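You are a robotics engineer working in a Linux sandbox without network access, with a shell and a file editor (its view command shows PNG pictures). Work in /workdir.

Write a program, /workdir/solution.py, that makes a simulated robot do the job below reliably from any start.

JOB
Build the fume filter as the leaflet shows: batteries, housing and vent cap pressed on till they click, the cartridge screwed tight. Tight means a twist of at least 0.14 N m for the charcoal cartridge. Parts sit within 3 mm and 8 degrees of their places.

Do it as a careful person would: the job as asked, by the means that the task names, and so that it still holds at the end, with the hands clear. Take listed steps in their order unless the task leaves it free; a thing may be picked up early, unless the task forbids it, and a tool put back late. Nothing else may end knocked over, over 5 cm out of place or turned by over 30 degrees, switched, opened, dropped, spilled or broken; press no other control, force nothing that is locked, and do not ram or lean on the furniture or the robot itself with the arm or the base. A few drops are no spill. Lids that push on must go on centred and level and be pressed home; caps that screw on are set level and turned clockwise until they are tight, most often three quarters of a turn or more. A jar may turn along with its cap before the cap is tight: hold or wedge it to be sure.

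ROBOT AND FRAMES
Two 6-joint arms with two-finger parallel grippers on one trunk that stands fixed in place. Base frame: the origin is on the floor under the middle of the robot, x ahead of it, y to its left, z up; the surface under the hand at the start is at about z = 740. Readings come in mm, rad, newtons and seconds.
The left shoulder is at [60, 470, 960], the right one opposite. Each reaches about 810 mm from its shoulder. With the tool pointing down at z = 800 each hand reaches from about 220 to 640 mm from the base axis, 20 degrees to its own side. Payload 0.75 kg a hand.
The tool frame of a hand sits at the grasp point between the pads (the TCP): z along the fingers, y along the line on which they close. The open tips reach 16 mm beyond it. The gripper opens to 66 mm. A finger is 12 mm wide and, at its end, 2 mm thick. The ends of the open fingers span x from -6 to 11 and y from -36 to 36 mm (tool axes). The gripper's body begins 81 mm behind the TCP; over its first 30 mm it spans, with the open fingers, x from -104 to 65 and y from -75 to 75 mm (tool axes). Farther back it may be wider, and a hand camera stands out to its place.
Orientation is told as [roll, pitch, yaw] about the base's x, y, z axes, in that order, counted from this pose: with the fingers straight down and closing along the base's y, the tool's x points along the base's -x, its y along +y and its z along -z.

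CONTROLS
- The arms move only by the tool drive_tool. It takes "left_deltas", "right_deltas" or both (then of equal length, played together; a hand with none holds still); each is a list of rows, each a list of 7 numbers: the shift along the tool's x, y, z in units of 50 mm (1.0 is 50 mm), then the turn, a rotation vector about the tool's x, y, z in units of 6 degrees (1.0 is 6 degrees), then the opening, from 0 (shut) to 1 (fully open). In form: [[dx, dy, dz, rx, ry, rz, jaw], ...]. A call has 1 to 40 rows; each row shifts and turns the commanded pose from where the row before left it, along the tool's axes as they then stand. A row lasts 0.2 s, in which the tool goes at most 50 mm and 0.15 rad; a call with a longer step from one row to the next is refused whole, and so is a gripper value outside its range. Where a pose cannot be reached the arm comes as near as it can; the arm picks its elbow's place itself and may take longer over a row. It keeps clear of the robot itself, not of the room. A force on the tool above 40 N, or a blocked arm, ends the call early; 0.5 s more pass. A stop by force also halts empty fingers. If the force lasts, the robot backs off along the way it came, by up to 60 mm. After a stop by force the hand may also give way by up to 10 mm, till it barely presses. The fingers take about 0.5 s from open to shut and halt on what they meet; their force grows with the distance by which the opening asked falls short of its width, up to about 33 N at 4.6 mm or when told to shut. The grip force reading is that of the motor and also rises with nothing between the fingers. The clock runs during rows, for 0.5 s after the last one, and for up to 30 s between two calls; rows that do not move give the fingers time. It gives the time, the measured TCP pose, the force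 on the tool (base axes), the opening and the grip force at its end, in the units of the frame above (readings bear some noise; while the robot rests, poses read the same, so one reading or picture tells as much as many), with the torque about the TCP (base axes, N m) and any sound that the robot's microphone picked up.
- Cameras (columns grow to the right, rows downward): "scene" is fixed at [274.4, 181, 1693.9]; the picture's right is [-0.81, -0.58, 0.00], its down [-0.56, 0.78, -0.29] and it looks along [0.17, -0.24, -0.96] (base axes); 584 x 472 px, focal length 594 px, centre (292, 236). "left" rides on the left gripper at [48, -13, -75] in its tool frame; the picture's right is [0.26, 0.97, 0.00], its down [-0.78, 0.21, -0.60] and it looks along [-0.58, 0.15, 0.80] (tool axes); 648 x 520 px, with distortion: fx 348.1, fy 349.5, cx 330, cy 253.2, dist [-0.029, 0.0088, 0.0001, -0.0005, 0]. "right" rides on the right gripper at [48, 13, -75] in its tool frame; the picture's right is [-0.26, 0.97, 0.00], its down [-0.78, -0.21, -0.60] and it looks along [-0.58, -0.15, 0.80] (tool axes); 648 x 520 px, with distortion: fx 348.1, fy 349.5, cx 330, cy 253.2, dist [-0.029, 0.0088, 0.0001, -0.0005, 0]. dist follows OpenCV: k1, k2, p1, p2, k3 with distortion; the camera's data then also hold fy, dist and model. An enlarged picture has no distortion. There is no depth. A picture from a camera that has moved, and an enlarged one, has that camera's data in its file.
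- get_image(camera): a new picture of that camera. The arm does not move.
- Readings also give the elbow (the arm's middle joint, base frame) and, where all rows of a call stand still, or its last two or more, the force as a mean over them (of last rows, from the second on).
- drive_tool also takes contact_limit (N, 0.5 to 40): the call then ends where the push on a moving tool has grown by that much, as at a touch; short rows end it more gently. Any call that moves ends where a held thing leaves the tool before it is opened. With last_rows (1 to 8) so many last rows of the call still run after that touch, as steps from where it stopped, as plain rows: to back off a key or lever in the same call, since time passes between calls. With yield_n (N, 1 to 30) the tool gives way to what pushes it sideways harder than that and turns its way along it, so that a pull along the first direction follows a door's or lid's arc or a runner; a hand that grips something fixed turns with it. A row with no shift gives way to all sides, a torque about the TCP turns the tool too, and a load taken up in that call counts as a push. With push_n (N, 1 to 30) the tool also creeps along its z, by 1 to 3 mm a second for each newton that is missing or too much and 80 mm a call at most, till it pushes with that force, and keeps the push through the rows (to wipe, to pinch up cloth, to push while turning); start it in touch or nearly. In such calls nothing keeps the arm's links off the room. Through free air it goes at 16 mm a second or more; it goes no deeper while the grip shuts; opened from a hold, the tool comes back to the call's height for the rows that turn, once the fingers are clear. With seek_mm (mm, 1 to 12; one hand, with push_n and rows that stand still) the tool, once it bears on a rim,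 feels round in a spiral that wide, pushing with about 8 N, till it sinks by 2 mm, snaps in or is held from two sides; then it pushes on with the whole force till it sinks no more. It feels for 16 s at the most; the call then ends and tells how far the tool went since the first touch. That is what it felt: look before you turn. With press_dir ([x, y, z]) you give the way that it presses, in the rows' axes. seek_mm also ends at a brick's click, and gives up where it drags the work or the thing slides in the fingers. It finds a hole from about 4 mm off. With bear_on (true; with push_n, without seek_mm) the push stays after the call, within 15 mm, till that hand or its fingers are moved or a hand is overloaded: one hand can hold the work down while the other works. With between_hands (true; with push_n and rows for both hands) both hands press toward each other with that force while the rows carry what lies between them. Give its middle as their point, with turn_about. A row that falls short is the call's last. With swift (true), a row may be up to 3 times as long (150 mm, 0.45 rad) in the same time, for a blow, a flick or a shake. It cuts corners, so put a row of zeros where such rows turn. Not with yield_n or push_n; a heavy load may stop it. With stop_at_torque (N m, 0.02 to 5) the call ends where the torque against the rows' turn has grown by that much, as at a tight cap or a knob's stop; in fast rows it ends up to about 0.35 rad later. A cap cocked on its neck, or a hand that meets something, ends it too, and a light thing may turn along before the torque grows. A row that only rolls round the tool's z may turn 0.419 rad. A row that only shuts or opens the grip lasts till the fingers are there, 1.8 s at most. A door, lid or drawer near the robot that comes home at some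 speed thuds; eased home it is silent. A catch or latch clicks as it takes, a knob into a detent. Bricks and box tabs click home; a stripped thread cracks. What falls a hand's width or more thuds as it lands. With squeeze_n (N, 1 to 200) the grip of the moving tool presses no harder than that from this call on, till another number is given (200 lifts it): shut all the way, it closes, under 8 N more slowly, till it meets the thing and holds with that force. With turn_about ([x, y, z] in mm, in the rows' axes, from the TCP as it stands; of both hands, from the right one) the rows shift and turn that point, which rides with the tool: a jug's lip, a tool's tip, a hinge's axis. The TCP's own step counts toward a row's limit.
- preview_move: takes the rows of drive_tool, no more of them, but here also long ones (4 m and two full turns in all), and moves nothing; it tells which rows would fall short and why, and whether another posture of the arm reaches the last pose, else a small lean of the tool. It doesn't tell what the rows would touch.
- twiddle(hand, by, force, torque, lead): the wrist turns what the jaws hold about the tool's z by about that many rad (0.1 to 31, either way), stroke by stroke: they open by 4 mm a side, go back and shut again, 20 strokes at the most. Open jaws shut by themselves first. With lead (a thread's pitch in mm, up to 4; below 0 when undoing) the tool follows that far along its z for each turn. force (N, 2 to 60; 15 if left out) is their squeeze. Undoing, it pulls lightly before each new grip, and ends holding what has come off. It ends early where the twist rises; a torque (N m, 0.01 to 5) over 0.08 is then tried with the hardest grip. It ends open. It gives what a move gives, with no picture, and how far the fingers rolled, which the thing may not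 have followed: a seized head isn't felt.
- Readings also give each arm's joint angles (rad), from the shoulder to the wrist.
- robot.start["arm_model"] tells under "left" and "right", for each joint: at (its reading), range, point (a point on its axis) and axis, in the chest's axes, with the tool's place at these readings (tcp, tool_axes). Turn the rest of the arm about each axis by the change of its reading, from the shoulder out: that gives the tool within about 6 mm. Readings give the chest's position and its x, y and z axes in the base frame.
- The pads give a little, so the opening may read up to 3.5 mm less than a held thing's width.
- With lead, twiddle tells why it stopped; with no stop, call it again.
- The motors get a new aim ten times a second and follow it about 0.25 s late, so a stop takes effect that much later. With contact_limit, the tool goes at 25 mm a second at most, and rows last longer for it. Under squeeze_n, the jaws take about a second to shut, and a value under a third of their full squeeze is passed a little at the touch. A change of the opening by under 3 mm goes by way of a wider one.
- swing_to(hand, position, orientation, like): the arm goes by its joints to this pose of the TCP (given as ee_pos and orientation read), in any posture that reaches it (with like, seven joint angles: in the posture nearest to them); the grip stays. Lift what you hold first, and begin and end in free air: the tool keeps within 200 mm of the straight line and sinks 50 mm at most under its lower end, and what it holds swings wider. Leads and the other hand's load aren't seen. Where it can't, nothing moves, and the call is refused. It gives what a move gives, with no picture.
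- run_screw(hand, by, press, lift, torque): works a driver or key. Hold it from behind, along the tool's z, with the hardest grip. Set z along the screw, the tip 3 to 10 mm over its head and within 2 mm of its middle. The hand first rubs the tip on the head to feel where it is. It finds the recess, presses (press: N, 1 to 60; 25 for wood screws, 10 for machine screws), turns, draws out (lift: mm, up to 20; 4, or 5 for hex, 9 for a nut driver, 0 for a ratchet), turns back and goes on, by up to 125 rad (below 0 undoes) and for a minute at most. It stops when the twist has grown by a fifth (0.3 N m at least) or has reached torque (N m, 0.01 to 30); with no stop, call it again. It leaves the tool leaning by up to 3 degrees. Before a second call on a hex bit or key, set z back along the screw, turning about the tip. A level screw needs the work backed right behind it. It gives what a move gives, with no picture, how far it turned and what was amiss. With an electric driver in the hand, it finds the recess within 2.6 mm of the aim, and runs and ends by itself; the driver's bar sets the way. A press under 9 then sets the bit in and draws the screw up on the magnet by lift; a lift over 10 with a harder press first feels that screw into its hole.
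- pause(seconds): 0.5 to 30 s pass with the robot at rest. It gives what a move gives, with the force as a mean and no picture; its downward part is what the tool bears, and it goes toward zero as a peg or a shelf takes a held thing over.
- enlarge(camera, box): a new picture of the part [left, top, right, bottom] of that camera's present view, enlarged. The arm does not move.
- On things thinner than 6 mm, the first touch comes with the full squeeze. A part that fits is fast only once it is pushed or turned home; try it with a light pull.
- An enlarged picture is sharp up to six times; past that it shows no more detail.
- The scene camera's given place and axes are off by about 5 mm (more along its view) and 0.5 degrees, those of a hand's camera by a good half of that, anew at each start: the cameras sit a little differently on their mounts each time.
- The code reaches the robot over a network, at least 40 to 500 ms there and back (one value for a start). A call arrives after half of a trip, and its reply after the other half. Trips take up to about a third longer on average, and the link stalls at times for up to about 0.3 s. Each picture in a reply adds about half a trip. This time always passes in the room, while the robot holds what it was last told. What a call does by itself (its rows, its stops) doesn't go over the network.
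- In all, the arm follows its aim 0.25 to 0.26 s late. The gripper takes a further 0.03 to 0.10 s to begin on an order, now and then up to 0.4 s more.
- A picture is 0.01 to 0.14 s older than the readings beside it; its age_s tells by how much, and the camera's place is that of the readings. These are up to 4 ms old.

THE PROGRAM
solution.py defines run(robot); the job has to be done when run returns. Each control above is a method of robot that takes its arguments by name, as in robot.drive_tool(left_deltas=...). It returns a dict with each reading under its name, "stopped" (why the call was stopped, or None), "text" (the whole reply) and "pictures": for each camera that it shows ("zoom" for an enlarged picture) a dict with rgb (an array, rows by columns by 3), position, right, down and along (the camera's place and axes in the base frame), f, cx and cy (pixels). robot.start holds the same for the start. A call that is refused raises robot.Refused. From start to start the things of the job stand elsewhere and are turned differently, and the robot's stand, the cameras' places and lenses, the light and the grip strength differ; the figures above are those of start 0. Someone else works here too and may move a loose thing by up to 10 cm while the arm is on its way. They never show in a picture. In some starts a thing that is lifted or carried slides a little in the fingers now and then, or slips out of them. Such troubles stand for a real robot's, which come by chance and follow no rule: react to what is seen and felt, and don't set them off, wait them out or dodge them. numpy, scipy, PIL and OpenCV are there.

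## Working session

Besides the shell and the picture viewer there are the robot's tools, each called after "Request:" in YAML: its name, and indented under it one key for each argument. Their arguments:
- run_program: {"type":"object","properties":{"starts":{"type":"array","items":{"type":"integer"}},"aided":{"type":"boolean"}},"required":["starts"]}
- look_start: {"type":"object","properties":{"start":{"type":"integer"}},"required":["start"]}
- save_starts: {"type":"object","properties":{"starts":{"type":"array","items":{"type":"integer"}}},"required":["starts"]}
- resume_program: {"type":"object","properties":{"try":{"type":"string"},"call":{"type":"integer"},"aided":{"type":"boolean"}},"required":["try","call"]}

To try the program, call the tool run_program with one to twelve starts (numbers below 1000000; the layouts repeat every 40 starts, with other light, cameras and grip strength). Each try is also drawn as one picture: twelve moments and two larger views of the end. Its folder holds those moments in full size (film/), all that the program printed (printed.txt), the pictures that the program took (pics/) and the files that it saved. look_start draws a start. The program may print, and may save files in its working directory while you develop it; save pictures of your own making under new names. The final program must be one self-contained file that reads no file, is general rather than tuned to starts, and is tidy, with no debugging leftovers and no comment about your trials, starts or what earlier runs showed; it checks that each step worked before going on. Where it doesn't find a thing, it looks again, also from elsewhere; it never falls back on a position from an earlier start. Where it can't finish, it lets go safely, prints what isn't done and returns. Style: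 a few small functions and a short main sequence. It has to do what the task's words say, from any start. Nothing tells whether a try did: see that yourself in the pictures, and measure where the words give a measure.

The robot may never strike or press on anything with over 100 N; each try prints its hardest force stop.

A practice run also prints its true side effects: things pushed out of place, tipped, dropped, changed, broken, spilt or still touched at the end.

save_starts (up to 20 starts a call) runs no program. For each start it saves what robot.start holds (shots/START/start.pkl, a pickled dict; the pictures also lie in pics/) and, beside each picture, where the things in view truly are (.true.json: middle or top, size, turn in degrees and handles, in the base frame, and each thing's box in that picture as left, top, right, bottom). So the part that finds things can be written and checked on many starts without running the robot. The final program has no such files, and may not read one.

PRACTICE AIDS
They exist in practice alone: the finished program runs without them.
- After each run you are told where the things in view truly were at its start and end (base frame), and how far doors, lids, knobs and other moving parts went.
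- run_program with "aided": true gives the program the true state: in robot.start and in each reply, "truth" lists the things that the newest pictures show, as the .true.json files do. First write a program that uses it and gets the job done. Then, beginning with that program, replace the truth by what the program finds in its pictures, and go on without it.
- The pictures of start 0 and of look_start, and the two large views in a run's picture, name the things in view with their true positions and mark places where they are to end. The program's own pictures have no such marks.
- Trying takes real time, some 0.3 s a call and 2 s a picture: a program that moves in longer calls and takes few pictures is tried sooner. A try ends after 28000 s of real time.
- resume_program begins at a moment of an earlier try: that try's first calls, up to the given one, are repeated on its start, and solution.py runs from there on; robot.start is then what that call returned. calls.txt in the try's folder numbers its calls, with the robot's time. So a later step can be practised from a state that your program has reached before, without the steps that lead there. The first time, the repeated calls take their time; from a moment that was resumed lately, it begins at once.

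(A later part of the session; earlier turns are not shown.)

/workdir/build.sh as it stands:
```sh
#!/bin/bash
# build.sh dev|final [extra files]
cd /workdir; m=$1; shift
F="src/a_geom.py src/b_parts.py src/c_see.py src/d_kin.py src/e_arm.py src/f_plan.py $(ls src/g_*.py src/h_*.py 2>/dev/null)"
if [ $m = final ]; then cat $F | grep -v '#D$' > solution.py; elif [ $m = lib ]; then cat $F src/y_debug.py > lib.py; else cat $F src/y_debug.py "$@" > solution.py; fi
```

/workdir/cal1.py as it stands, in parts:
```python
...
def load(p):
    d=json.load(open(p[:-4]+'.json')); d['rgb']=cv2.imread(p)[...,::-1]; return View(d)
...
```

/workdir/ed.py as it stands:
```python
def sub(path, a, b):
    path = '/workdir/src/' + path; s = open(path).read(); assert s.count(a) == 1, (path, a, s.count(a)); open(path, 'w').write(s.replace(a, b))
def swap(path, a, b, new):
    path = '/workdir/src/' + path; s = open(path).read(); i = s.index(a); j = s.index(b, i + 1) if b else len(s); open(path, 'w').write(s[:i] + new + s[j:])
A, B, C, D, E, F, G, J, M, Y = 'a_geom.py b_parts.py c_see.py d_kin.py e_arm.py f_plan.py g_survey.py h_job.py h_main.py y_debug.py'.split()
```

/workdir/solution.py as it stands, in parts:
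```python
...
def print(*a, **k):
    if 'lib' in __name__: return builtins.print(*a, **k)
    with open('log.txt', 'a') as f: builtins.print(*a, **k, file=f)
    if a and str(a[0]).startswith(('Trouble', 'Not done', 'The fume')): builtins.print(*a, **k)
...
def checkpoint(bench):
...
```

```bash
cd /workdir; cat src/h_main.py src/y_debug.py; cat sum.sh log.sh
```

```text
# ---------------------------------------------------------------- the job

def scene_chart(bench):
    corners = bench.scene.project(apply(inv(bench.scene.pose), list(itertools.product(*BENCH, (TABLE, TABLE + 60)))))
    box = [int(v) for v in np.clip([corners.min(0), corners.max(0)], 0, bench.scene.size - 1).ravel()]
    return Chart(View(bench.robot.enlarge(camera="scene", box=box)["pictures"]["zoom"]))


def park(bench):
    for arm in bench.arms:
        if norm(arm.tool[:3, 3] - arm.home[:3, 3]) > 40:
            carry(arm, arm.home, bench.others())
        if arm.astray:
            arm.restate_aim()


def survey(bench):
    """Find everything anew with the arms out of the way: by the scene camera, and what it misses by the hands' cameras."""
    park(bench)
    chart = scene_chart(bench)
    bench.mat, missing = chart.mat, chart.locate([bench.base, *bench.loose])
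    for arm in bench.arms:
        if missing:
            carry(arm, pose((300, -90 * arm.chain.sense, 1060), DOWN), [])
            missing = Chart(arm.view()).locate(missing, bench.others(*missing))
            park(bench)
    if missing:
        raise Trouble("not found: " + ", ".join(thing.name for thing in missing))


def put_away(bench, load):
    """Stand the part that a hand holds on a free spot of the mat, away from where the hand has been."""
    arm, thing = load.arm, load.thing
    arm.move(shift(z=20) @ arm.tool)
    if scene_chart(bench).locate([bench.base]):
        Chart(arm.view()).locate([bench.base])
    grasp = to_better_place(bench, thing, [load], [Thing("cartridge", flat(*arm.tool[:2, 3], 0))])
    set_down(grasp if grasp.arm else load._replace(end=load.start), load.hold, bench.others(thing))


def free_hands(bench):
    """After a mishap, put away what a hand still has between its fingers, and open them."""
    for arm in bench.arms:
        if arm.load:
            arm.grip(0)
        if arm.load and arm.width > 15:
            put_away(bench, arm.load)
        if arm.jaw == 0:
            arm.grip(arm.width + 16)
        arm.load = None


def come_down(bench, grips):
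    """Bring a hand down on the assembly with one of these grips. Returns its arm."""
    grasp = cheapest(grasps_at(bench, bench.base, grips))
    if not grasp.arm:
        raise Trouble("the assembly is out of reach")
    reach(grasp, bench.loose)
    return grasp.arm


def mount(bench, grasp):
    """Take a part, put it in its seat and fasten it."""
    arm, part, base = grasp.arm, grasp.thing, bench.base
    seat, others = inv(base.pose) @ grasp.end, bench.others(part, base)
    rehearsed = part.kind.hides and rehearse(grasp, base, seat, [part, *others])
    hold = bring_over(arm, part, pick(grasp, [base, *others]), base, seat, others, rehearsed)
    clicked = insert(arm, part, hold, base, seat)
    built, screwed = base.plus(part, seat), part.name == "cartridge"
    if not screwed:
        let_go(arm)
        if not clicked and not seated(part, lie(arm, part, built, seat), 3, 8):
            raise Trouble(f"the {part.name} does not stay in its seat")
    arm.load, bench.base, bench.untight = None, built, screwed
    bench.steps.pop(0)
    bench.loose.remove(part)
    bench.clicks += part.name in CLICKING
    if screwed:
        screw(bench, arm)
    else:
        withdraw(arm)


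def press_home(bench):
    """Press with the fingertips: on the vent cap, whose click in a firm grip would jolt the housing off, or on the housing."""
    before, arm = bench.latched(), come_down(bench, ON_HOUSING if bench.steps else ON_CAP)
    print("  TIPS", arm.reply[arm.hand + "_contact_force"], bench.unlatched())  #D
    for _ in range(bench.clicks - bench.latched()):
        arm.press(30)
    if bench.latched() > before:
        bench.clicks = bench.latched()  # latches that take together are heard as one
    withdraw(arm)
    if bench.unlatched():
        raise Trouble("a latch does not take")


def advance(bench):
    """Make the next move."""
    if bench.unlatched():
        press_home(bench)
    elif bench.untight and not bench.too_far_to_screw():
        screw(bench, come_down(bench, ON_CARTRIDGE))
    else:
        grasp = next_grasp(bench)
        print("PLAN", grasp.thing.name, desc(grasp), grasp.mounts, bench.robot.n)  #D
        others = bench.others(grasp.thing)
        if grasp.thing is bench.base:
            drag(grasp, others)
        elif grasp.mounts:
            mount(bench, grasp)
        else:
            set_down(grasp, pick(grasp, others), others)


def tries(bench, *steps):
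    """Take these steps in turn. Returns whether all went well."""
    try:
        for step in steps:
            step(bench)
    except (Trouble, bench.robot.Refused) as trouble:
        print("Trouble:", trouble)
        bench.troubles += 1
        return False
    return True


def run(robot):
    robot = Counted(robot)  #D
    bench = Bench(robot)
    for _ in range(40):
        ready = tries(bench, free_hands, survey)
        if not bench.undone() or bench.troubles > 12:
            break
        if ready:
            checkpoint(bench)  #D
            tries(bench, advance)
    tries(bench, free_hands, park)
    print("Not done: " + "; ".join(bench.undone()) if bench.undone() else "The fume filter is built.")


import pickle, time
np.set_printoptions(precision=1, suppress=True, linewidth=200)
KNOWN = ("clock", "left_", "right_", "chest", "left joints", "right joints", "stops so far")
LOG = []
import builtins, os
def print(*a, **k):
    if 'lib' in __name__: return builtins.print(*a, **k)
    with open('log.txt', 'a') as f: builtins.print(*a, **k, file=f)
    if a and str(a[0]).startswith(('Trouble', 'Not done', 'The fume')): builtins.print(*a, **k)
def DEBUG_reply(arm):
    extra = [l for l in arm.reply["text"].split("\n") if not l.startswith(KNOWN)]
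    if extra and arm.reply["clock"] > 0: print("      >>", arm.reply["clock"], arm.hand, extra)
def DEBUG_draw(view, items, name):
    im = view.rgb.astype("u1")
    for pieces, T, blockers in items:
        o = Outline(view, pieces, T, blockers)
        if len(o.points) == 0: continue
        off, q = match(view, o, 2)
        for p, f, w in zip(o.pixels, off, q):
            cv2.circle(im, tuple(int(x) for x in np.rint(p)), 1, (0, 255, 255) if w > 0 and abs(f) < 1.3 else (255, 0, 0), -1)
    LOG.append(name)
    print("  #%d" % len(LOG), end="")
    pickle.dump((dict(rgb=cv2.imencode(".jpg", view.rgb.astype("u1"), [1, 98])[1], focal=view.focal, centre=view.centre, bend=view.bend, pose=view.pose),
                 [([(p.points, p.tint, p.solid) for p in pieces], T, [([(p.points, p.tint, p.solid) for p in b], U, m) for b, U, m in bl]) for pieces, T, bl in items]), open("e%03d.pkl" % len(LOG), "wb"))
    cv2.imwrite("d%03d_%s.jpg" % (len(LOG), name.replace(" ", "_")), im[..., ::-1])
def show(T):
    v = twist(T); return "[%.1f %.1f %.1f | %.1f %.1f %.1f]" % (*v[:3], *np.degrees(v[3:]))
def desc(g):
    if g.arm is None: return 'NONE'
    lean=np.degrees(np.arcsin(g.hold[0,2]));q=[g.arm.joints(T@inv(g.hold))[2] for T in (g.start,g.end)]
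    return '%.1f%s%d/%d(%.1f,%.1f)'%(g.cost,g.arm.hand[0].upper(),round(-lean),g.grip.width,*q)+('' if g.mounts else '[%d,%d>%d,%d]'%(*g.start[:2,3],*g.end[:2,3]))
NAMES={'filter chassis':'chassis','filter fan':'fan','battery pack':'battery','filter housing':'housing','charcoal cartridge':'cartridge','dust filter':'dust filter','vent cap':'vent cap'}
class Counted:
    def __init__(s, robot, n=0): s.r, s.n, s.start, s.Refused = robot, n, robot.start, robot.Refused
    def __getattr__(s, k):
        f = getattr(s.r, k)
        def g(**kw):
            s.n += 1; r = f(**kw)
            if r.get('truth'): s.truth = r['truth']
            if k == 'enlarge':
                s.tell(); cv2.imwrite('z%03d.jpg' % s.n, r['pictures']['zoom']['rgb'][..., ::-1])
            return r
        return g
    truth = ()
    def tell(s):
        T = [t for t in s.truth if t['name'] in NAMES]
        if T: print('TRUTH', s.n, *['%s %d,%d,%d y%d%s;' % (NAMES[t['name']][:4], *t['centre'][:2], t['foot_top_z'][0] - 740, t['yaw'], ' TILT%d' % t['tilt'] if t['tilt'] else '') for t in T])
def checkpoint(bench):
    robot = bench.robot
    for o in (bench, *bench.arms): o.robot = None
    class P(pickle.Pickler):
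        def persistent_id(s, o): return o.__name__ if isinstance(o, type) and o.__name__ in ('Bench','Arm','Chain','Thing','Piece','View','Grip','Kind','Grasp') else None
    with open('c%04d.pkl' % robot.n, 'wb') as f:
        d = copy.copy(bench); d.arms = [copy.copy(a) for a in bench.arms]
        for a in d.arms: a.reply = {k: v for k, v in a.reply.items() if k != 'pictures'}; a.lens = small(a.lens)
        d.scene = small(d.scene); P(f).dump(d)
    for o in (bench, *bench.arms): o.robot = robot
def small(v):
    v = copy.copy(v); v.rgb = v.smooth = None; return v
def restore(robot, run, n):
    class U(pickle.Unpickler):
        def persistent_load(s, k): return globals()[k]
    bench = U(open('/workdir/runs/%s/c%04d.pkl' % (run, n), 'rb')).load(); robot = Counted(robot, n)
    for o in (bench, *bench.arms): o.robot = robot
    return bench
def afresh(robot, start, n, done):
    """A bench for a resumed try without a checkpoint, with parked arms and `done` parts mounted."""
    st = dict(robot.pause(seconds=0.5)); st['arm_model'] = pickle.load(open('/workdir/shots/%d/start.pkl' % start, 'rb'))['arm_model']
    st['pictures'] = {c: robot.get_image(camera=c)['pictures'][c] for c in ('scene', 'left', 'right')}
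    robot = Counted(robot, n + 4); robot.start = st; bench = Bench(robot)
    for a in bench.arms:
        r = robot.swing_to(hand=a.hand, position=st[a.hand + '_ee_pos'], orientation=st[a.hand + '_orientation'], like=st[a.hand + '_joint angles']); a.take(r)
    for _ in range(done):
        name, seat = bench.steps.pop(0); part = bench.loose.pop(0); bench.base = bench.base.plus(part, seat)
    return bench
def truth_gap(robot, name):
    robot.get_image(camera='scene'); T = {t['name']: t for t in robot.truth}
    if name not in T or 'filter chassis' not in T: return 'hidden'
    c, t = T['filter chassis'], T[name]; d = apply(spin(-deg(c['yaw'])), np.subtract(t['centre'], c['centre']))
    return 'true %s yaw %d/%d tilt %d foot %d' % (d, c['yaw'], t['yaw'], t['tilt'], t['foot_top_z'][0] - 740)

def DEBUG_load(path):
    d, items = pickle.load(open(path, "rb")); A = d["pose"]
    v = View(dict(rgb=cv2.imdecode(d["rgb"], 1), f=d["focal"][0], fy=d["focal"][1], cx=d["centre"][0], cy=d["centre"][1], dist=d["bend"], position=A[:3, 3], right=A[:3, 0], down=A[:3, 1], along=A[:3, 2]))
    P, T, bl = items[0]
    return v, [Piece(*p) for p in P], T, [([Piece(*p) for p in b], U, m) for b, U, m in bl]
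#!/bin/bash
# sum.sh NNN: compact summary of a batch
for d in /workdir/runs/$1_start*; do r=$(basename $d); echo "== $r calls $(wc -l < $d/calls.txt) plans $(grep -c PLAN $d/log.txt)"
./log.sh $r "${2:-Trouble|Not done|built|>>.*(pop|stopped|reach|thud|crack)|TIGHTEN|MISSED|TIPS|Error}" 130 | sed 's/.*TIGHTEN/TIGHTEN/'; done
#!/bin/bash
# log.sh run [pattern] [width]: compact log
f=/workdir/runs/$1/log.txt; [ -f $f ] || f=/workdir/runs/$1/printed.txt
grep -E "${2:-PLAN|Trouble|>>|TIGHTEN|MISSED|DOWN|pressed|Error}" $f | sed 's/  */ /g;s/^ //' | cut -c1-${3:-170}
```

```bash
cd /workdir; ./build.sh dev; python -m py_compile solution.py && diff solution.py sol_034.py && echo same
```

```text
same
```

Request:
run_program:
  starts: [6,12,15,16,18,9]
  aided: true

```text
start 6: the program crashed; ended at 10 s after 3 calls; force stops 0; side effects: none; picture: runs/035_start6/film.png
truly, at the start (base frame, mm): filter chassis middle [389.0, 25.0, 750.0], turned 3.0 degrees; filter fan middle [525.0, 80.0, 750.0], turned 37.0 degrees; dust filter middle [374.0, 204.0, 750.0], turned -128.0 degrees; battery pack middle [450.0, -179.0, 751.0], turned 152.0 degrees; battery pack middle [531.0, -21.0, 751.0], turned 67.0 degrees; filter housing middle [549.0, 215.0, 760.0], turned -111.0 degrees; charcoal cartridge middle [339.0, -145.0, 768.0], turned 31.0 degrees; vent cap middle [443.0, -103.0, 752.0], turned -98.0 degrees; locating cone middle [338.0, 337.0, 748.0], turned 90.0 degrees; pouring gate middle [430.0, 353.0, 749.0], turned -70.0 degrees; locating cone middle [350.0, 391.0, 748.0], turned 90.0 degrees; printed tram middle [438.0, 425.0, 751.0], turned -98.0 degrees; locating cone middle [338.0, 445.0, 748.0], turned 90.0 degrees; parting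 bed middle [533.0, 405.0, 751.0], turned -87.0 degrees; filter leaflet middle [757.0, 46.0, 873.0], turned -83.0 degrees
truly, at the end (base frame, mm): filter chassis middle [389.0, 25.0, 750.0], turned 3.0 degrees; filter fan middle [525.0, 80.0, 750.0], turned 37.0 degrees; dust filter middle [374.0, 204.0, 750.0], turned -128.0 degrees; battery pack middle [450.0, -179.0, 751.0], turned 152.0 degrees; battery pack middle [531.0, -21.0, 751.0], turned 67.0 degrees; filter housing middle [549.0, 215.0, 760.0], turned -111.0 degrees; charcoal cartridge middle [339.0, -145.0, 768.0], turned 31.0 degrees; vent cap middle [443.0, -103.0, 752.0], turned -98.0 degrees; locating cone middle [338.0, 445.0, 748.0], turned 90.0 degrees; locating cone middle [350.0, 391.0, 748.0], turned 90.0 degrees; locating cone middle [338.0, 337.0, 748.0], turned 90.0 degrees; printed tram middle [438.0, 425.0, 751.0], turned -98.0 degrees; pouring gate middle [430.0, 353.0, 749.0], turned -70.0 degrees; scrap tray middle [496.0, -555.0, 753.0], turned 0.0 degrees; parting bed middle [533.0, 405.0, 751.0], turned -87.0 degrees; long mould wall middle [411.0, 805.0, 773.0], turned -90.0 degrees
Traceback (most recent call last):
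  File "solution.py", line 1380, in run
    checkpoint(bench)  #D
    ~~~~~~~~~~^^^^^^^
  File "solution.py", line 1441, in checkpoint
    d.scene = small(d.scene); P(f).dump(d)
                              ~~~~~~~~~^^^
_pickle.PicklingError: Can't pickle <class '<run_path>.Slack'>: import of module '<run_path>' failed

start 12: the program crashed; ended at 11 s after 3 calls; force stops 0; side effects: none; picture: runs/035_start12/film.png
truly, at the start (base frame, mm): filter chassis middle [495.0, -88.0, 750.0], turned -163.0 degrees; filter fan middle [441.0, 157.0, 750.0], turned 101.0 degrees; dust filter middle [295.0, 66.0, 750.0], turned -106.0 degrees; battery pack middle [356.0, -127.0, 751.0], turned -15.0 degrees; battery pack middle [534.0, 14.0, 751.0], turned 9.0 degrees; filter housing middle [575.0, 155.0, 760.0], turned 85.0 degrees; charcoal cartridge middle [370.0, 95.0, 768.0], turned 71.0 degrees; vent cap middle [303.0, -201.0, 752.0], turned -83.0 degrees; locating cone middle [338.0, 287.0, 748.0], turned 90.0 degrees; pouring gate middle [430.0, 303.0, 749.0], turned -70.0 degrees; locating cone middle [350.0, 341.0, 748.0], turned 90.0 degrees; printed tram middle [438.0, 375.0, 751.0], turned -98.0 degrees; locating cone middle [338.0, 395.0, 748.0], turned 90.0 degrees; parting bed middle [533.0, 355.0, 751.0], turned -87.0 degrees; filter leaflet middle [748.0, 17.0, 873.0], turned -87.0 degrees
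truly, at the end (base frame, mm): filter chassis middle [495.0, -88.0, 750.0], turned -163.0 degrees; filter fan middle [441.0, 157.0, 750.0], turned 101.0 degrees; dust filter middle [295.0, 66.0, 750.0], turned -106.0 degrees; battery pack middle [356.0, -127.0, 751.0], turned -15.0 degrees; battery pack middle [534.0, 14.0, 751.0], turned 9.0 degrees; filter housing middle [575.0, 155.0, 760.0], turned 85.0 degrees; charcoal cartridge middle [370.0, 95.0, 768.0], turned 71.0 degrees; vent cap middle [303.0, -201.0, 752.0], turned -83.0 degrees; locating cone middle [338.0, 395.0, 748.0], turned 90.0 degrees; locating cone middle [350.0, 341.0, 748.0], turned 90.0 degrees; printed tram middle [438.0, 375.0, 751.0], turned -98.0 degrees; locating cone middle [338.0, 287.0, 748.0], turned 90.0 degrees; pouring gate middle [430.0, 303.0, 749.0], turned -70.0 degrees; scrap tray middle [496.0, -605.0, 753.0], turned 0.0 degrees; parting bed middle [533.0, 355.0, 751.0], turned -87.0 degrees; slotted block middle [388.0, 755.0, 749.0], turned -90.0 degrees
Traceback (most recent call last):
  File "solution.py", line 1380, in run
    checkpoint(bench)  #D
    ~~~~~~~~~~^^^^^^^
  File "solution.py", line 1441, in checkpoint
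    d.scene = small(d.scene); P(f).dump(d)
                              ~~~~~~~~~^^^
_pickle.PicklingError: Can't pickle <class '<run_path>.Slack'>: import of module '<run_path>' failed

start 15: the program crashed; ended at 11 s after 3 calls; force stops 0; side effects: none; picture: runs/035_start15/film.png
truly, at the start (base frame, mm): filter chassis middle [488.0, 9.0, 750.0], turned -11.0 degrees; filter fan middle [378.0, 201.0, 750.0], turned 72.0 degrees; dust filter middle [360.0, 119.0, 750.0], turned 96.0 degrees; battery pack middle [294.0, 18.0, 751.0], turned -110.0 degrees; battery pack middle [350.0, -66.0, 751.0], turned 118.0 degrees; filter housing middle [504.0, 230.0, 760.0], turned 40.0 degrees; charcoal cartridge middle [526.0, -139.0, 768.0], turned -71.0 degrees; vent cap middle [509.0, 107.0, 752.0], turned -114.0 degrees; locating cone middle [338.0, 387.0, 748.0], turned 90.0 degrees; pouring gate middle [430.0, 403.0, 749.0], turned -70.0 degrees; locating cone middle [350.0, 441.0, 748.0], turned 90.0 degrees
truly, at the end (base frame, mm): filter chassis middle [488.0, 9.0, 750.0], turned -11.0 degrees; filter fan middle [378.0, 201.0, 750.0], turned 72.0 degrees; dust filter middle [360.0, 119.0, 750.0], turned 96.0 degrees; battery pack middle [294.0, 18.0, 751.0], turned -110.0 degrees; battery pack middle [350.0, -66.0, 751.0], turned 118.0 degrees; filter housing middle [504.0, 230.0, 760.0], turned 40.0 degrees; charcoal cartridge middle [526.0, -139.0, 768.0], turned -71.0 degrees; vent cap middle [509.0, 107.0, 752.0], turned -114.0 degrees; locating cone middle [338.0, 495.0, 748.0], turned 90.0 degrees; locating cone middle [350.0, 441.0, 748.0], turned 90.0 degrees; locating cone middle [338.0, 387.0, 748.0], turned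 90.0 degrees; printed tram middle [438.0, 475.0, 751.0], turned -98.0 degrees; pouring gate middle [430.0, 403.0, 749.0], turned -70.0 degrees; scrap tray middle [496.0, -505.0, 753.0], turned 0.0 degrees; thumb nut middle [436.0, -715.0, 794.0], turned -90.0 degrees; parting bed middle [533.0, 455.0, 751.0], turned -87.0 degrees
Traceback (most recent call last):
  File "solution.py", line 1380, in run
    checkpoint(bench)  #D
    ~~~~~~~~~~^^^^^^^
  File "solution.py", line 1441, in checkpoint
    d.scene = small(d.scene); P(f).dump(d)
                              ~~~~~~~~~^^^
_pickle.PicklingError: Can't pickle <class '<run_path>.Slack'>: import of module '<run_path>' failed

start 16: the program crashed; ended at 10 s after 3 calls; force stops 0; side effects: none; picture: runs/035_start16/film.png
truly, at the start (base frame, mm): filter chassis middle [519.0, 30.0, 750.0], turned 162.0 degrees; filter fan middle [281.0, 134.0, 750.0], turned -135.0 degrees; dust filter middle [455.0, 128.0, 750.0], turned -47.0 degrees; battery pack middle [285.0, -6.0, 751.0], turned -57.0 degrees; battery pack middle [385.0, 117.0, 751.0], turned -145.0 degrees; filter housing middle [532.0, 213.0, 760.0], turned -85.0 degrees; charcoal cartridge middle [269.0, -80.0, 768.0], turned 149.0 degrees; vent cap middle [428.0, -68.0, 752.0], turned 0.0 degrees; locating cone middle [338.0, 387.0, 748.0], turned 90.0 degrees; pouring gate middle [430.0, 403.0, 749.0], turned -70.0 degrees; locating cone middle [350.0, 441.0, 748.0], turned 90.0 degrees; printed tram middle [438.0, 475.0, 751.0], turned -98.0 degrees
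truly, at the end (base frame, mm): filter chassis middle [519.0, 30.0, 750.0], turned 162.0 degrees; filter fan middle [281.0, 134.0, 750.0], turned -135.0 degrees; dust filter middle [455.0, 128.0, 750.0], turned -47.0 degrees; battery pack middle [285.0, -6.0, 751.0], turned -57.0 degrees; battery pack middle [385.0, 117.0, 751.0], turned -145.0 degrees; filter housing middle [532.0, 213.0, 760.0], turned -85.0 degrees; charcoal cartridge middle [269.0, -80.0, 768.0], turned 149.0 degrees; vent cap middle [428.0, -68.0, 752.0], turned 0.0 degrees; locating cone middle [338.0, 495.0, 748.0], turned 90.0 degrees; locating cone middle [350.0, 441.0, 748.0], turned 90.0 degrees; locating cone middle [338.0, 387.0, 748.0], turned 90.0 degrees; printed tram middle [438.0, 475.0, 751.0], turned -98.0 degrees; pouring gate middle [430.0, 403.0, 749.0], turned -70.0 degrees; scrap tray middle [496.0, -505.0, 753.0], turned 0.0 degrees; parting bed middle [533.0, 455.0, 751.0], turned -87.0 degrees; thumb nut middle [436.0, -715.0, 794.0], turned -90.0 degrees
Traceback (most recent call last):
  File "solution.py", line 1380, in run
    checkpoint(bench)  #D
    ~~~~~~~~~~^^^^^^^
  File "solution.py", line 1441, in checkpoint
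    d.scene = small(d.scene); P(f).dump(d)
                              ~~~~~~~~~^^^
_pickle.PicklingError: Can't pickle <class '<run_path>.Slack'>: import of module '<run_path>' failed

start 18: the program crashed; ended at 10 s after 3 calls; force stops 0; side effects: none; picture: runs/035_start18/film.png
truly, at the start (base frame, mm): filter chassis middle [484.0, 69.0, 750.0], turned 133.0 degrees; filter fan middle [320.0, 1.0, 750.0], turned -68.0 degrees; dust filter middle [485.0, 224.0, 750.0], turned 64.0 degrees; battery pack middle [513.0, -57.0, 751.0], turned 14.0 degrees; battery pack middle [461.0, -137.0, 751.0], turned 5.0 degrees; filter housing middle [352.0, 310.0, 760.0], turned 171.0 degrees; charcoal cartridge middle [328.0, 156.0, 768.0], turned -54.0 degrees; vent cap middle [446.0, -71.0, 752.0], turned -82.0 degrees; pouring gate middle [430.0, 403.0, 749.0], turned -70.0 degrees; locating cone middle [338.0, 387.0, 748.0], turned 90.0 degrees; printed tram middle [438.0, 475.0, 751.0], turned -98.0 degrees; locating cone middle [350.0, 441.0, 748.0], turned 90.0 degrees; parting bed middle [533.0, 455.0, 751.0], turned -87.0 degrees; locating cone middle [338.0, 495.0, 748.0], turned 90.0 degrees; filter leaflet middle [738.0, 131.0, 873.0], turned -83.0 degrees
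truly, at the end (base frame, mm): filter chassis middle [484.0, 69.0, 750.0], turned 133.0 degrees; filter fan middle [320.0, 1.0, 750.0], turned -68.0 degrees; dust filter middle [485.0, 224.0, 750.0], turned 64.0 degrees; battery pack middle [513.0, -57.0, 751.0], turned 14.0 degrees; battery pack middle [461.0, -137.0, 751.0], turned 5.0 degrees; filter housing middle [352.0, 310.0, 760.0], turned 171.0 degrees; charcoal cartridge middle [328.0, 156.0, 768.0], turned -54.0 degrees; vent cap middle [446.0, -71.0, 752.0], turned -82.0 degrees; locating cone middle [338.0, 495.0, 748.0], turned 90.0 degrees; locating cone middle [350.0, 441.0, 748.0], turned 90.0 degrees; locating cone middle [338.0, 387.0, 748.0], turned 90.0 degrees; printed tram middle [438.0, 475.0, 751.0], turned -98.0 degrees; pouring gate middle [430.0, 403.0, 749.0], turned -70.0 degrees; scrap tray middle [496.0, -505.0, 753.0], turned 0.0 degrees; parting bed middle [533.0, 455.0, 751.0], turned -87.0 degrees; thumb nut middle [436.0, -715.0, 794.0], turned -90.0 degrees
Traceback (most recent call last):
  File "solution.py", line 1380, in run
    checkpoint(bench)  #D
    ~~~~~~~~~~^^^^^^^
  File "solution.py", line 1441, in checkpoint
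    d.scene = small(d.scene); P(f).dump(d)
                              ~~~~~~~~~^^^
_pickle.PicklingError: Can't pickle <class '<run_path>.Slack'>: import of module '<run_path>' failed

start 9: the program crashed; ended at 10 s after 3 calls; force stops 0; side effects: none; picture: runs/035_start9/film.png
truly, at the start (base frame, mm): filter chassis middle [341.0, 7.0, 750.0], turned -2.0 degrees; filter fan middle [492.0, 234.0, 750.0], turned -162.0 degrees; dust filter middle [399.0, 208.0, 750.0], turned -4.0 degrees; battery pack middle [539.0, -87.0, 751.0], turned 111.0 degrees; battery pack middle [461.0, -114.0, 751.0], turned 88.0 degrees; filter housing middle [499.0, 62.0, 760.0], turned 65.0 degrees; charcoal cartridge middle [341.0, -166.0, 768.0], turned 64.0 degrees; vent cap middle [528.0, -245.0, 752.0], turned -54.0 degrees; locating cone middle [338.0, 287.0, 748.0], turned 90.0 degrees; pouring gate middle [430.0, 303.0, 749.0], turned -70.0 degrees; locating cone middle [350.0, 341.0, 748.0], turned 90.0 degrees; printed tram middle [438.0, 375.0, 751.0], turned -98.0 degrees; locating cone middle [338.0, 395.0, 748.0], turned 90.0 degrees; parting bed middle [533.0, 355.0, 751.0], turned -87.0 degrees; filter leaflet middle [751.0, 71.0, 873.0], turned -91.0 degrees
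truly, at the end (base frame, mm): filter chassis middle [341.0, 7.0, 750.0], turned -2.0 degrees; filter fan middle [492.0, 234.0, 750.0], turned -162.0 degrees; dust filter middle [399.0, 208.0, 750.0], turned -4.0 degrees; battery pack middle [539.0, -87.0, 751.0], turned 111.0 degrees; battery pack middle [461.0, -114.0, 751.0], turned 88.0 degrees; filter housing middle [499.0, 62.0, 760.0], turned 65.0 degrees; charcoal cartridge middle [341.0, -166.0, 768.0], turned 64.0 degrees; vent cap middle [528.0, -245.0, 752.0], turned -54.0 degrees; locating cone middle [338.0, 395.0, 748.0], turned 90.0 degrees; locating cone middle [350.0, 341.0, 748.0], turned 90.0 degrees; printed tram middle [438.0, 375.0, 751.0], turned -98.0 degrees; locating cone middle [338.0, 287.0, 748.0], turned 90.0 degrees; pouring gate middle [430.0, 303.0, 749.0], turned -70.0 degrees; scrap tray middle [496.0, -605.0, 753.0], turned 0.0 degrees; parting bed middle [533.0, 355.0, 751.0], turned -87.0 degrees; slotted block middle [388.0, 755.0, 749.0], turned -90.0 degrees
Traceback (most recent call last):
  File "solution.py", line 1380, in run
    checkpoint(bench)  #D
    ~~~~~~~~~~^^^^^^^
  File "solution.py", line 1441, in checkpoint
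    d.scene = small(d.scene); P(f).dump(d)
                              ~~~~~~~~~^^^
_pickle.PicklingError: Can't pickle <class '<run_path>.Slack'>: import of module '<run_path>' failed
```

```bash
cd /workdir; python - <<'E'
from ed import *
sub(Y, "'Kind','Grasp') else None", "'Kind','Grasp','Slack') else None")
sub(Y, "def checkpoint(bench):\n    robot = bench.robot\n", "def checkpoint(bench):\n    robot = bench.robot\n    try: checkpoint_(bench)\n    except Exception as e: print('checkpoint failed', e)\n    for o in (bench, *bench.arms): o.robot = robot\ndef checkpoint_(bench):\n    robot = bench.robot\n")
E
./build.sh dev; mkdir -p tmp/ck; cd tmp/ck; python - <<'E'
import runpy, pickle
g = runpy.run_path('/workdir/solution.py')
class R:
    start = pickle.load(open('/workdir/shots/0/start.pkl','rb')); Refused = Exception; n = 1
b = g['Bench'](R()); g['checkpoint'](b)
E
ls -la; cat log.txt
```

```text
total 508
drwxr-xr-x 2 agent agent   4096 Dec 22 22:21 .
drwxr-xr-x 4 agent agent   4096 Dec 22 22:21 ..
-rw-r--r-- 1 agent agent 505301 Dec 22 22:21 c0001.pkl
-rw-r--r-- 1 agent agent    108 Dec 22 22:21 log.txt
calibrated left 0.95 [-5.1 -0.9 1.5 | -0.2 0.0 0.2]
calibrated right 0.96 [-6.0 -0.9 -0.9 | -0.0 -0.1 -0.2]
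```

Request:
run_program:
  starts: [6,12,15,16,18,9]
  aided: true

```text
start 6: the program ran to its end; ended at 380 s after 221 calls; force stops 2, the hardest at 40 N; side effects: fume shell is still touched; picture: runs/036_start6/film.png
truly, at the start (base frame, mm): filter chassis middle [389.0, 25.0, 750.0], turned 3.0 degrees; filter fan middle [525.0, 80.0, 750.0], turned 37.0 degrees; dust filter middle [374.0, 204.0, 750.0], turned -128.0 degrees; battery pack middle [450.0, -179.0, 751.0], turned 152.0 degrees; battery pack middle [531.0, -21.0, 751.0], turned 67.0 degrees; filter housing middle [549.0, 215.0, 760.0], turned -111.0 degrees; charcoal cartridge middle [339.0, -145.0, 768.0], turned 31.0 degrees; vent cap middle [443.0, -103.0, 752.0], turned -98.0 degrees; locating cone middle [338.0, 337.0, 748.0], turned 90.0 degrees; pouring gate middle [430.0, 353.0, 749.0], turned -70.0 degrees; locating cone middle [350.0, 391.0, 748.0], turned 90.0 degrees; printed tram middle [438.0, 425.0, 751.0], turned -98.0 degrees; locating cone middle [338.0, 445.0, 748.0], turned 90.0 degrees; parting bed middle [533.0, 405.0, 751.0], turned -87.0 degrees; filter leaflet middle [757.0, 46.0, 873.0], turned -83.0 degrees
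truly, at the end (base frame, mm): filter chassis middle [349.0, 70.0, 755.0], turned -1.0 degrees; filter fan middle [349.0, 68.0, 765.0], turned -1.0 degrees; dust filter middle [374.0, 204.0, 750.0], turned -128.0 degrees; battery pack middle [394.0, 67.0, 767.0], turned -1.0 degrees; battery pack middle [304.0, 69.0, 767.0], turned -1.0 degrees; filter housing middle [349.0, 67.0, 775.0], turned -1.0 degrees; charcoal cartridge middle [339.0, -145.0, 768.0], turned 31.0 degrees; vent cap middle [443.0, -103.0, 752.0], turned -98.0 degrees; locating cone middle [338.0, 337.0, 748.0], turned 90.0 degrees; pouring gate middle [430.0, 353.0, 749.0], turned -70.0 degrees; scrap tray middle [496.0, -555.0, 753.0], turned 0.0 degrees; locating cone middle [350.0, 391.0, 748.0], turned 90.0 degrees; printed tram middle [438.0, 425.0, 751.0], turned -98.0 degrees; thumb nut middle [436.0, -765.0, 794.0], turned -90.0 degrees; locating cone middle [338.0, 445.0, 748.0], turned 90.0 degrees; parting bed middle [533.0, 405.0, 751.0], turned -87.0 degrees
Trouble: the left arm fell short: stopped in row 4 (left hand): the arm was blocked; the commanded pose is now the measured one
Trouble: the left arm fell short: stopped in row 5 (left hand): the arm was blocked; the commanded pose is now the measured one
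Trouble: the left arm fell short: stopped in row 4 (left hand): the force on the tool passed its limit at 40 N (the readings are from after the stop); the commanded pose is now the measured one
Trouble: the left arm fell short: stopped in row 5 (left hand): the arm was blocked; the commanded pose is now the measured one
Trouble: the left arm fell short: stopped in row 5 (left hand): the arm was blocked; the commanded pose is now the measured one
Trouble: the left arm fell short: stopped in row 5 (left hand): the arm was blocked; the commanded pose is now the measured one
Trouble: the left arm fell short: stopped in row 5 (left hand): the arm was blocked; the commanded pose is now the measured one
Trouble: the left arm fell short: stopped in row 4 (left hand): the force on the tool passed its limit at 40 N (the readings are from after the stop); the commanded pose is now the measured one
Trouble: the left arm fell short: stopped in row 5 (left hand): the arm was blocked; the commanded pose is now the measured one
Trouble: the left arm fell short: stopped in row 5 (left hand): the arm was blocked; the commanded pose is now the measured one
Trouble: the left arm fell short: stopped in row 5 (left hand): the arm was blocked; the commanded pose is now the measured one
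Trouble: the left arm fell short: stopped in row 5 (left hand): the arm was blocked; the commanded pose is now the measured one
Trouble: the left arm fell short: stopped in row 5 (left hand): the arm was blocked; the commanded pose is now the measured one
Trouble: the left arm fell short: stopped in row 5 (left hand): the arm was blocked; the commanded pose is now the measured one
Not done: mounting the housing; mounting the cartridge; mounting the dust filter; mounting the vent cap

start 12: the program ran to its end; ended at 842 s after 476 calls; force stops 0; side effects: none; picture: runs/036_start12/film.png
truly, at the start (base frame, mm): filter chassis middle [495.0, -88.0, 750.0], turned -163.0 degrees; filter fan middle [441.0, 157.0, 750.0], turned 101.0 degrees; dust filter middle [295.0, 66.0, 750.0], turned -106.0 degrees; battery pack middle [356.0, -127.0, 751.0], turned -15.0 degrees; battery pack middle [534.0, 14.0, 751.0], turned 9.0 degrees; filter housing middle [575.0, 155.0, 760.0], turned 85.0 degrees; charcoal cartridge middle [370.0, 95.0, 768.0], turned 71.0 degrees; vent cap middle [303.0, -201.0, 752.0], turned -83.0 degrees; locating cone middle [338.0, 287.0, 748.0], turned 90.0 degrees; pouring gate middle [430.0, 303.0, 749.0], turned -70.0 degrees; locating cone middle [350.0, 341.0, 748.0], turned 90.0 degrees; printed tram middle [438.0, 375.0, 751.0], turned -98.0 degrees; locating cone middle [338.0, 395.0, 748.0], turned 90.0 degrees; parting bed middle [533.0, 355.0, 751.0], turned -87.0 degrees; filter leaflet middle [748.0, 17.0, 873.0], turned -87.0 degrees
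truly, at the end (base frame, mm): filter chassis middle [474.0, -137.0, 750.0], turned 165.0 degrees; filter housing middle [474.0, -137.0, 771.0], turned -15.0 degrees; charcoal cartridge middle [474.0, -137.0, 812.0], turned -96.0 degrees; vent cap middle [474.0, -137.0, 846.0], turned -105.0 degrees; locating cone middle [338.0, 395.0, 748.0], turned 90.0 degrees; locating cone middle [350.0, 341.0, 748.0], turned 90.0 degrees; locating cone middle [338.0, 287.0, 748.0], turned 90.0 degrees; printed tram middle [438.0, 375.0, 751.0], turned -98.0 degrees; pouring gate middle [430.0, 303.0, 749.0], turned -70.0 degrees; scrap tray middle [496.0, -605.0, 753.0], turned 0.0 degrees; parting bed middle [533.0, 355.0, 751.0], turned -87.0 degrees
Trouble: the chassis is not where it was
Trouble: the chassis is not where it was
Trouble: the chassis is not where it was
The fume filter is built.

start 15: the program ran to its end; ended at 1404 s after 799 calls; force stops 0; side effects: none; picture: runs/036_start15/film.png
truly, at the start (base frame, mm): filter chassis middle [488.0, 9.0, 750.0], turned -11.0 degrees; filter fan middle [378.0, 201.0, 750.0], turned 72.0 degrees; dust filter middle [360.0, 119.0, 750.0], turned 96.0 degrees; battery pack middle [294.0, 18.0, 751.0], turned -110.0 degrees; battery pack middle [350.0, -66.0, 751.0], turned 118.0 degrees; filter housing middle [504.0, 230.0, 760.0], turned 40.0 degrees; charcoal cartridge middle [526.0, -139.0, 768.0], turned -71.0 degrees; vent cap middle [509.0, 107.0, 752.0], turned -114.0 degrees; locating cone middle [338.0, 387.0, 748.0], turned 90.0 degrees; pouring gate middle [430.0, 403.0, 749.0], turned -70.0 degrees; locating cone middle [350.0, 441.0, 748.0], turned 90.0 degrees
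truly, at the end (base frame, mm): filter chassis middle [431.0, 87.0, 750.0], turned 7.0 degrees; dust filter middle [359.0, 130.0, 750.0], turned 100.0 degrees; filter housing middle [431.0, 87.0, 771.0], turned 7.0 degrees; charcoal cartridge middle [301.0, -29.0, 768.0], turned -40.0 degrees; vent cap middle [527.0, 130.0, 752.0], turned -136.0 degrees; locating cone middle [338.0, 495.0, 748.0], turned 90.0 degrees; locating cone middle [350.0, 441.0, 748.0], turned 90.0 degrees; locating cone middle [338.0, 387.0, 748.0], turned 90.0 degrees; printed tram middle [438.0, 475.0, 751.0], turned -98.0 degrees; pouring gate middle [430.0, 403.0, 749.0], turned -70.0 degrees; scrap tray middle [496.0, -505.0, 753.0], turned 0.0 degrees; parting bed middle [533.0, 455.0, 751.0], turned -87.0 degrees; vat wall middle [436.0, -805.0, 780.0], turned -90.0 degrees; seal frame middle [436.0, -805.0, 762.0], turned -90.0 degrees; new film middle [436.0, -805.0, 753.0], turned -90.0 degrees; vat foot middle [436.0, -805.0, 765.0], turned -90.0 degrees
Trouble: the battery is not where it was
Trouble: the cartridge does not go in
Trouble: the cartridge is not in the hand
Trouble: the cartridge is not in the hand
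Trouble: something lies where the cartridge was to stand
Trouble: something lies where the cartridge was to stand
Trouble: something lies where the cartridge was to stand
Trouble: something lies where the cartridge was to stand
Trouble: the cartridge is not in the hand
Trouble: the cartridge is not in the hand
Trouble: the cartridge is not in the hand
Trouble: the cartridge is not in the hand
Trouble: the cartridge is not in the hand
Not done: mounting the cartridge; mounting the dust filter; mounting the vent cap

start 16: the program ran to its end; ended at 689 s after 375 calls; force stops 0; side effects: none; picture: runs/036_start16/film.png
truly, at the start (base frame, mm): filter chassis middle [519.0, 30.0, 750.0], turned 162.0 degrees; filter fan middle [281.0, 134.0, 750.0], turned -135.0 degrees; dust filter middle [455.0, 128.0, 750.0], turned -47.0 degrees; battery pack middle [285.0, -6.0, 751.0], turned -57.0 degrees; battery pack middle [385.0, 117.0, 751.0], turned -145.0 degrees; filter housing middle [532.0, 213.0, 760.0], turned -85.0 degrees; charcoal cartridge middle [269.0, -80.0, 768.0], turned 149.0 degrees; vent cap middle [428.0, -68.0, 752.0], turned 0.0 degrees; locating cone middle [338.0, 387.0, 748.0], turned 90.0 degrees; pouring gate middle [430.0, 403.0, 749.0], turned -70.0 degrees; locating cone middle [350.0, 441.0, 748.0], turned 90.0 degrees; printed tram middle [438.0, 475.0, 751.0], turned -98.0 degrees
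truly, at the end (base frame, mm): filter chassis middle [404.0, 64.0, 750.0], turned 159.0 degrees; filter housing middle [404.0, 64.0, 771.0], turned -21.0 degrees; charcoal cartridge middle [404.0, 64.0, 812.0], turned 168.0 degrees; vent cap middle [404.0, 64.0, 846.0], turned -20.0 degrees; locating cone middle [338.0, 495.0, 748.0], turned 90.0 degrees; locating cone middle [350.0, 441.0, 748.0], turned 90.0 degrees; locating cone middle [338.0, 387.0, 748.0], turned 90.0 degrees; printed tram middle [438.0, 475.0, 751.0], turned -98.0 degrees; pouring gate middle [430.0, 403.0, 749.0], turned -70.0 degrees; scrap tray middle [496.0, -505.0, 753.0], turned 0.0 degrees; parting bed middle [533.0, 455.0, 751.0], turned -87.0 degrees; thumb nut middle [436.0, -715.0, 794.0], turned -90.0 degrees; vat wall middle [436.0, -805.0, 780.0], turned -90.0 degrees; seal frame middle [436.0, -805.0, 762.0], turned -90.0 degrees; new film middle [436.0, -805.0, 753.0], turned -90.0 degrees; vat foot middle [436.0, -805.0, 765.0], turned -90.0 degrees
The fume filter is built.

start 18: the program ran to its end; ended at 655 s after 394 calls; force stops 0; side effects: none; picture: runs/036_start18/film.png
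truly, at the start (base frame, mm): filter chassis middle [484.0, 69.0, 750.0], turned 133.0 degrees; filter fan middle [320.0, 1.0, 750.0], turned -68.0 degrees; dust filter middle [485.0, 224.0, 750.0], turned 64.0 degrees; battery pack middle [513.0, -57.0, 751.0], turned 14.0 degrees; battery pack middle [461.0, -137.0, 751.0], turned 5.0 degrees; filter housing middle [352.0, 310.0, 760.0], turned 171.0 degrees; charcoal cartridge middle [328.0, 156.0, 768.0], turned -54.0 degrees; vent cap middle [446.0, -71.0, 752.0], turned -82.0 degrees; pouring gate middle [430.0, 403.0, 749.0], turned -70.0 degrees; locating cone middle [338.0, 387.0, 748.0], turned 90.0 degrees; printed tram middle [438.0, 475.0, 751.0], turned -98.0 degrees; locating cone middle [350.0, 441.0, 748.0], turned 90.0 degrees; parting bed middle [533.0, 455.0, 751.0], turned -87.0 degrees; locating cone middle [338.0, 495.0, 748.0], turned 90.0 degrees; filter leaflet middle [738.0, 131.0, 873.0], turned -83.0 degrees
truly, at the end (base frame, mm): filter chassis middle [453.0, 126.0, 750.0], turned 132.0 degrees; filter housing middle [453.0, 126.0, 771.0], turned 132.0 degrees; charcoal cartridge middle [453.0, 126.0, 812.0], turned -50.0 degrees; vent cap middle [453.0, 126.0, 846.0], turned -70.0 degrees; locating cone middle [338.0, 495.0, 748.0], turned 90.0 degrees; locating cone middle [350.0, 441.0, 748.0], turned 90.0 degrees; locating cone middle [338.0, 387.0, 748.0], turned 90.0 degrees; printed tram middle [438.0, 475.0, 751.0], turned -98.0 degrees; pouring gate middle [430.0, 403.0, 749.0], turned -70.0 degrees; scrap tray middle [496.0, -505.0, 753.0], turned 0.0 degrees; parting bed middle [533.0, 455.0, 751.0], turned -87.0 degrees; vat wall middle [436.0, -805.0, 780.0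], turned -90.0 degrees; seal frame middle [436.0, -805.0, 762.0], turned -90.0 degrees; new film middle [436.0, -805.0, 753.0], turned -90.0 degrees; vat foot middle [436.0, -805.0, 765.0], turned -90.0 degrees
The fume filter is built.

start 9: the program ran to its end; ended at 738 s after 383 calls; force stops 0; side effects: none; picture: runs/036_start9/film.png
truly, at the start (base frame, mm): filter chassis middle [341.0, 7.0, 750.0], turned -2.0 degrees; filter fan middle [492.0, 234.0, 750.0], turned -162.0 degrees; dust filter middle [399.0, 208.0, 750.0], turned -4.0 degrees; battery pack middle [539.0, -87.0, 751.0], turned 111.0 degrees; battery pack middle [461.0, -114.0, 751.0], turned 88.0 degrees; filter housing middle [499.0, 62.0, 760.0], turned 65.0 degrees; charcoal cartridge middle [341.0, -166.0, 768.0], turned 64.0 degrees; vent cap middle [528.0, -245.0, 752.0], turned -54.0 degrees; locating cone middle [338.0, 287.0, 748.0], turned 90.0 degrees; pouring gate middle [430.0, 303.0, 749.0], turned -70.0 degrees; locating cone middle [350.0, 341.0, 748.0], turned 90.0 degrees; printed tram middle [438.0, 375.0, 751.0], turned -98.0 degrees; locating cone middle [338.0, 395.0, 748.0], turned 90.0 degrees; parting bed middle [533.0, 355.0, 751.0], turned -87.0 degrees; filter leaflet middle [751.0, 71.0, 873.0], turned -91.0 degrees
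truly, at the end (base frame, mm): filter chassis middle [341.0, 8.0, 750.0], turned -11.0 degrees; filter housing middle [341.0, 8.0, 771.0], turned 169.0 degrees; charcoal cartridge middle [341.0, 8.0, 812.0], turned 20.0 degrees; vent cap middle [341.0, 8.0, 846.0], turned 11.0 degrees; locating cone middle [338.0, 395.0, 748.0], turned 90.0 degrees; locating cone middle [350.0, 341.0, 748.0], turned 90.0 degrees; locating cone middle [338.0, 287.0, 748.0], turned 90.0 degrees; printed tram middle [438.0, 375.0, 751.0], turned -98.0 degrees; pouring gate middle [430.0, 303.0, 749.0], turned -70.0 degrees; scrap tray middle [496.0, -605.0, 753.0], turned 0.0 degrees; parting bed middle [533.0, 355.0, 751.0], turned -87.0 degrees; slotted block middle [388.0, 755.0, 749.0], turned -90.0 degrees; long mould wall middle [457.0, 755.0, 773.0], turned -90.0 degrees; thumb nut middle [436.0, -815.0, 794.0], turned -90.0 degrees
The fume filter is built.
```

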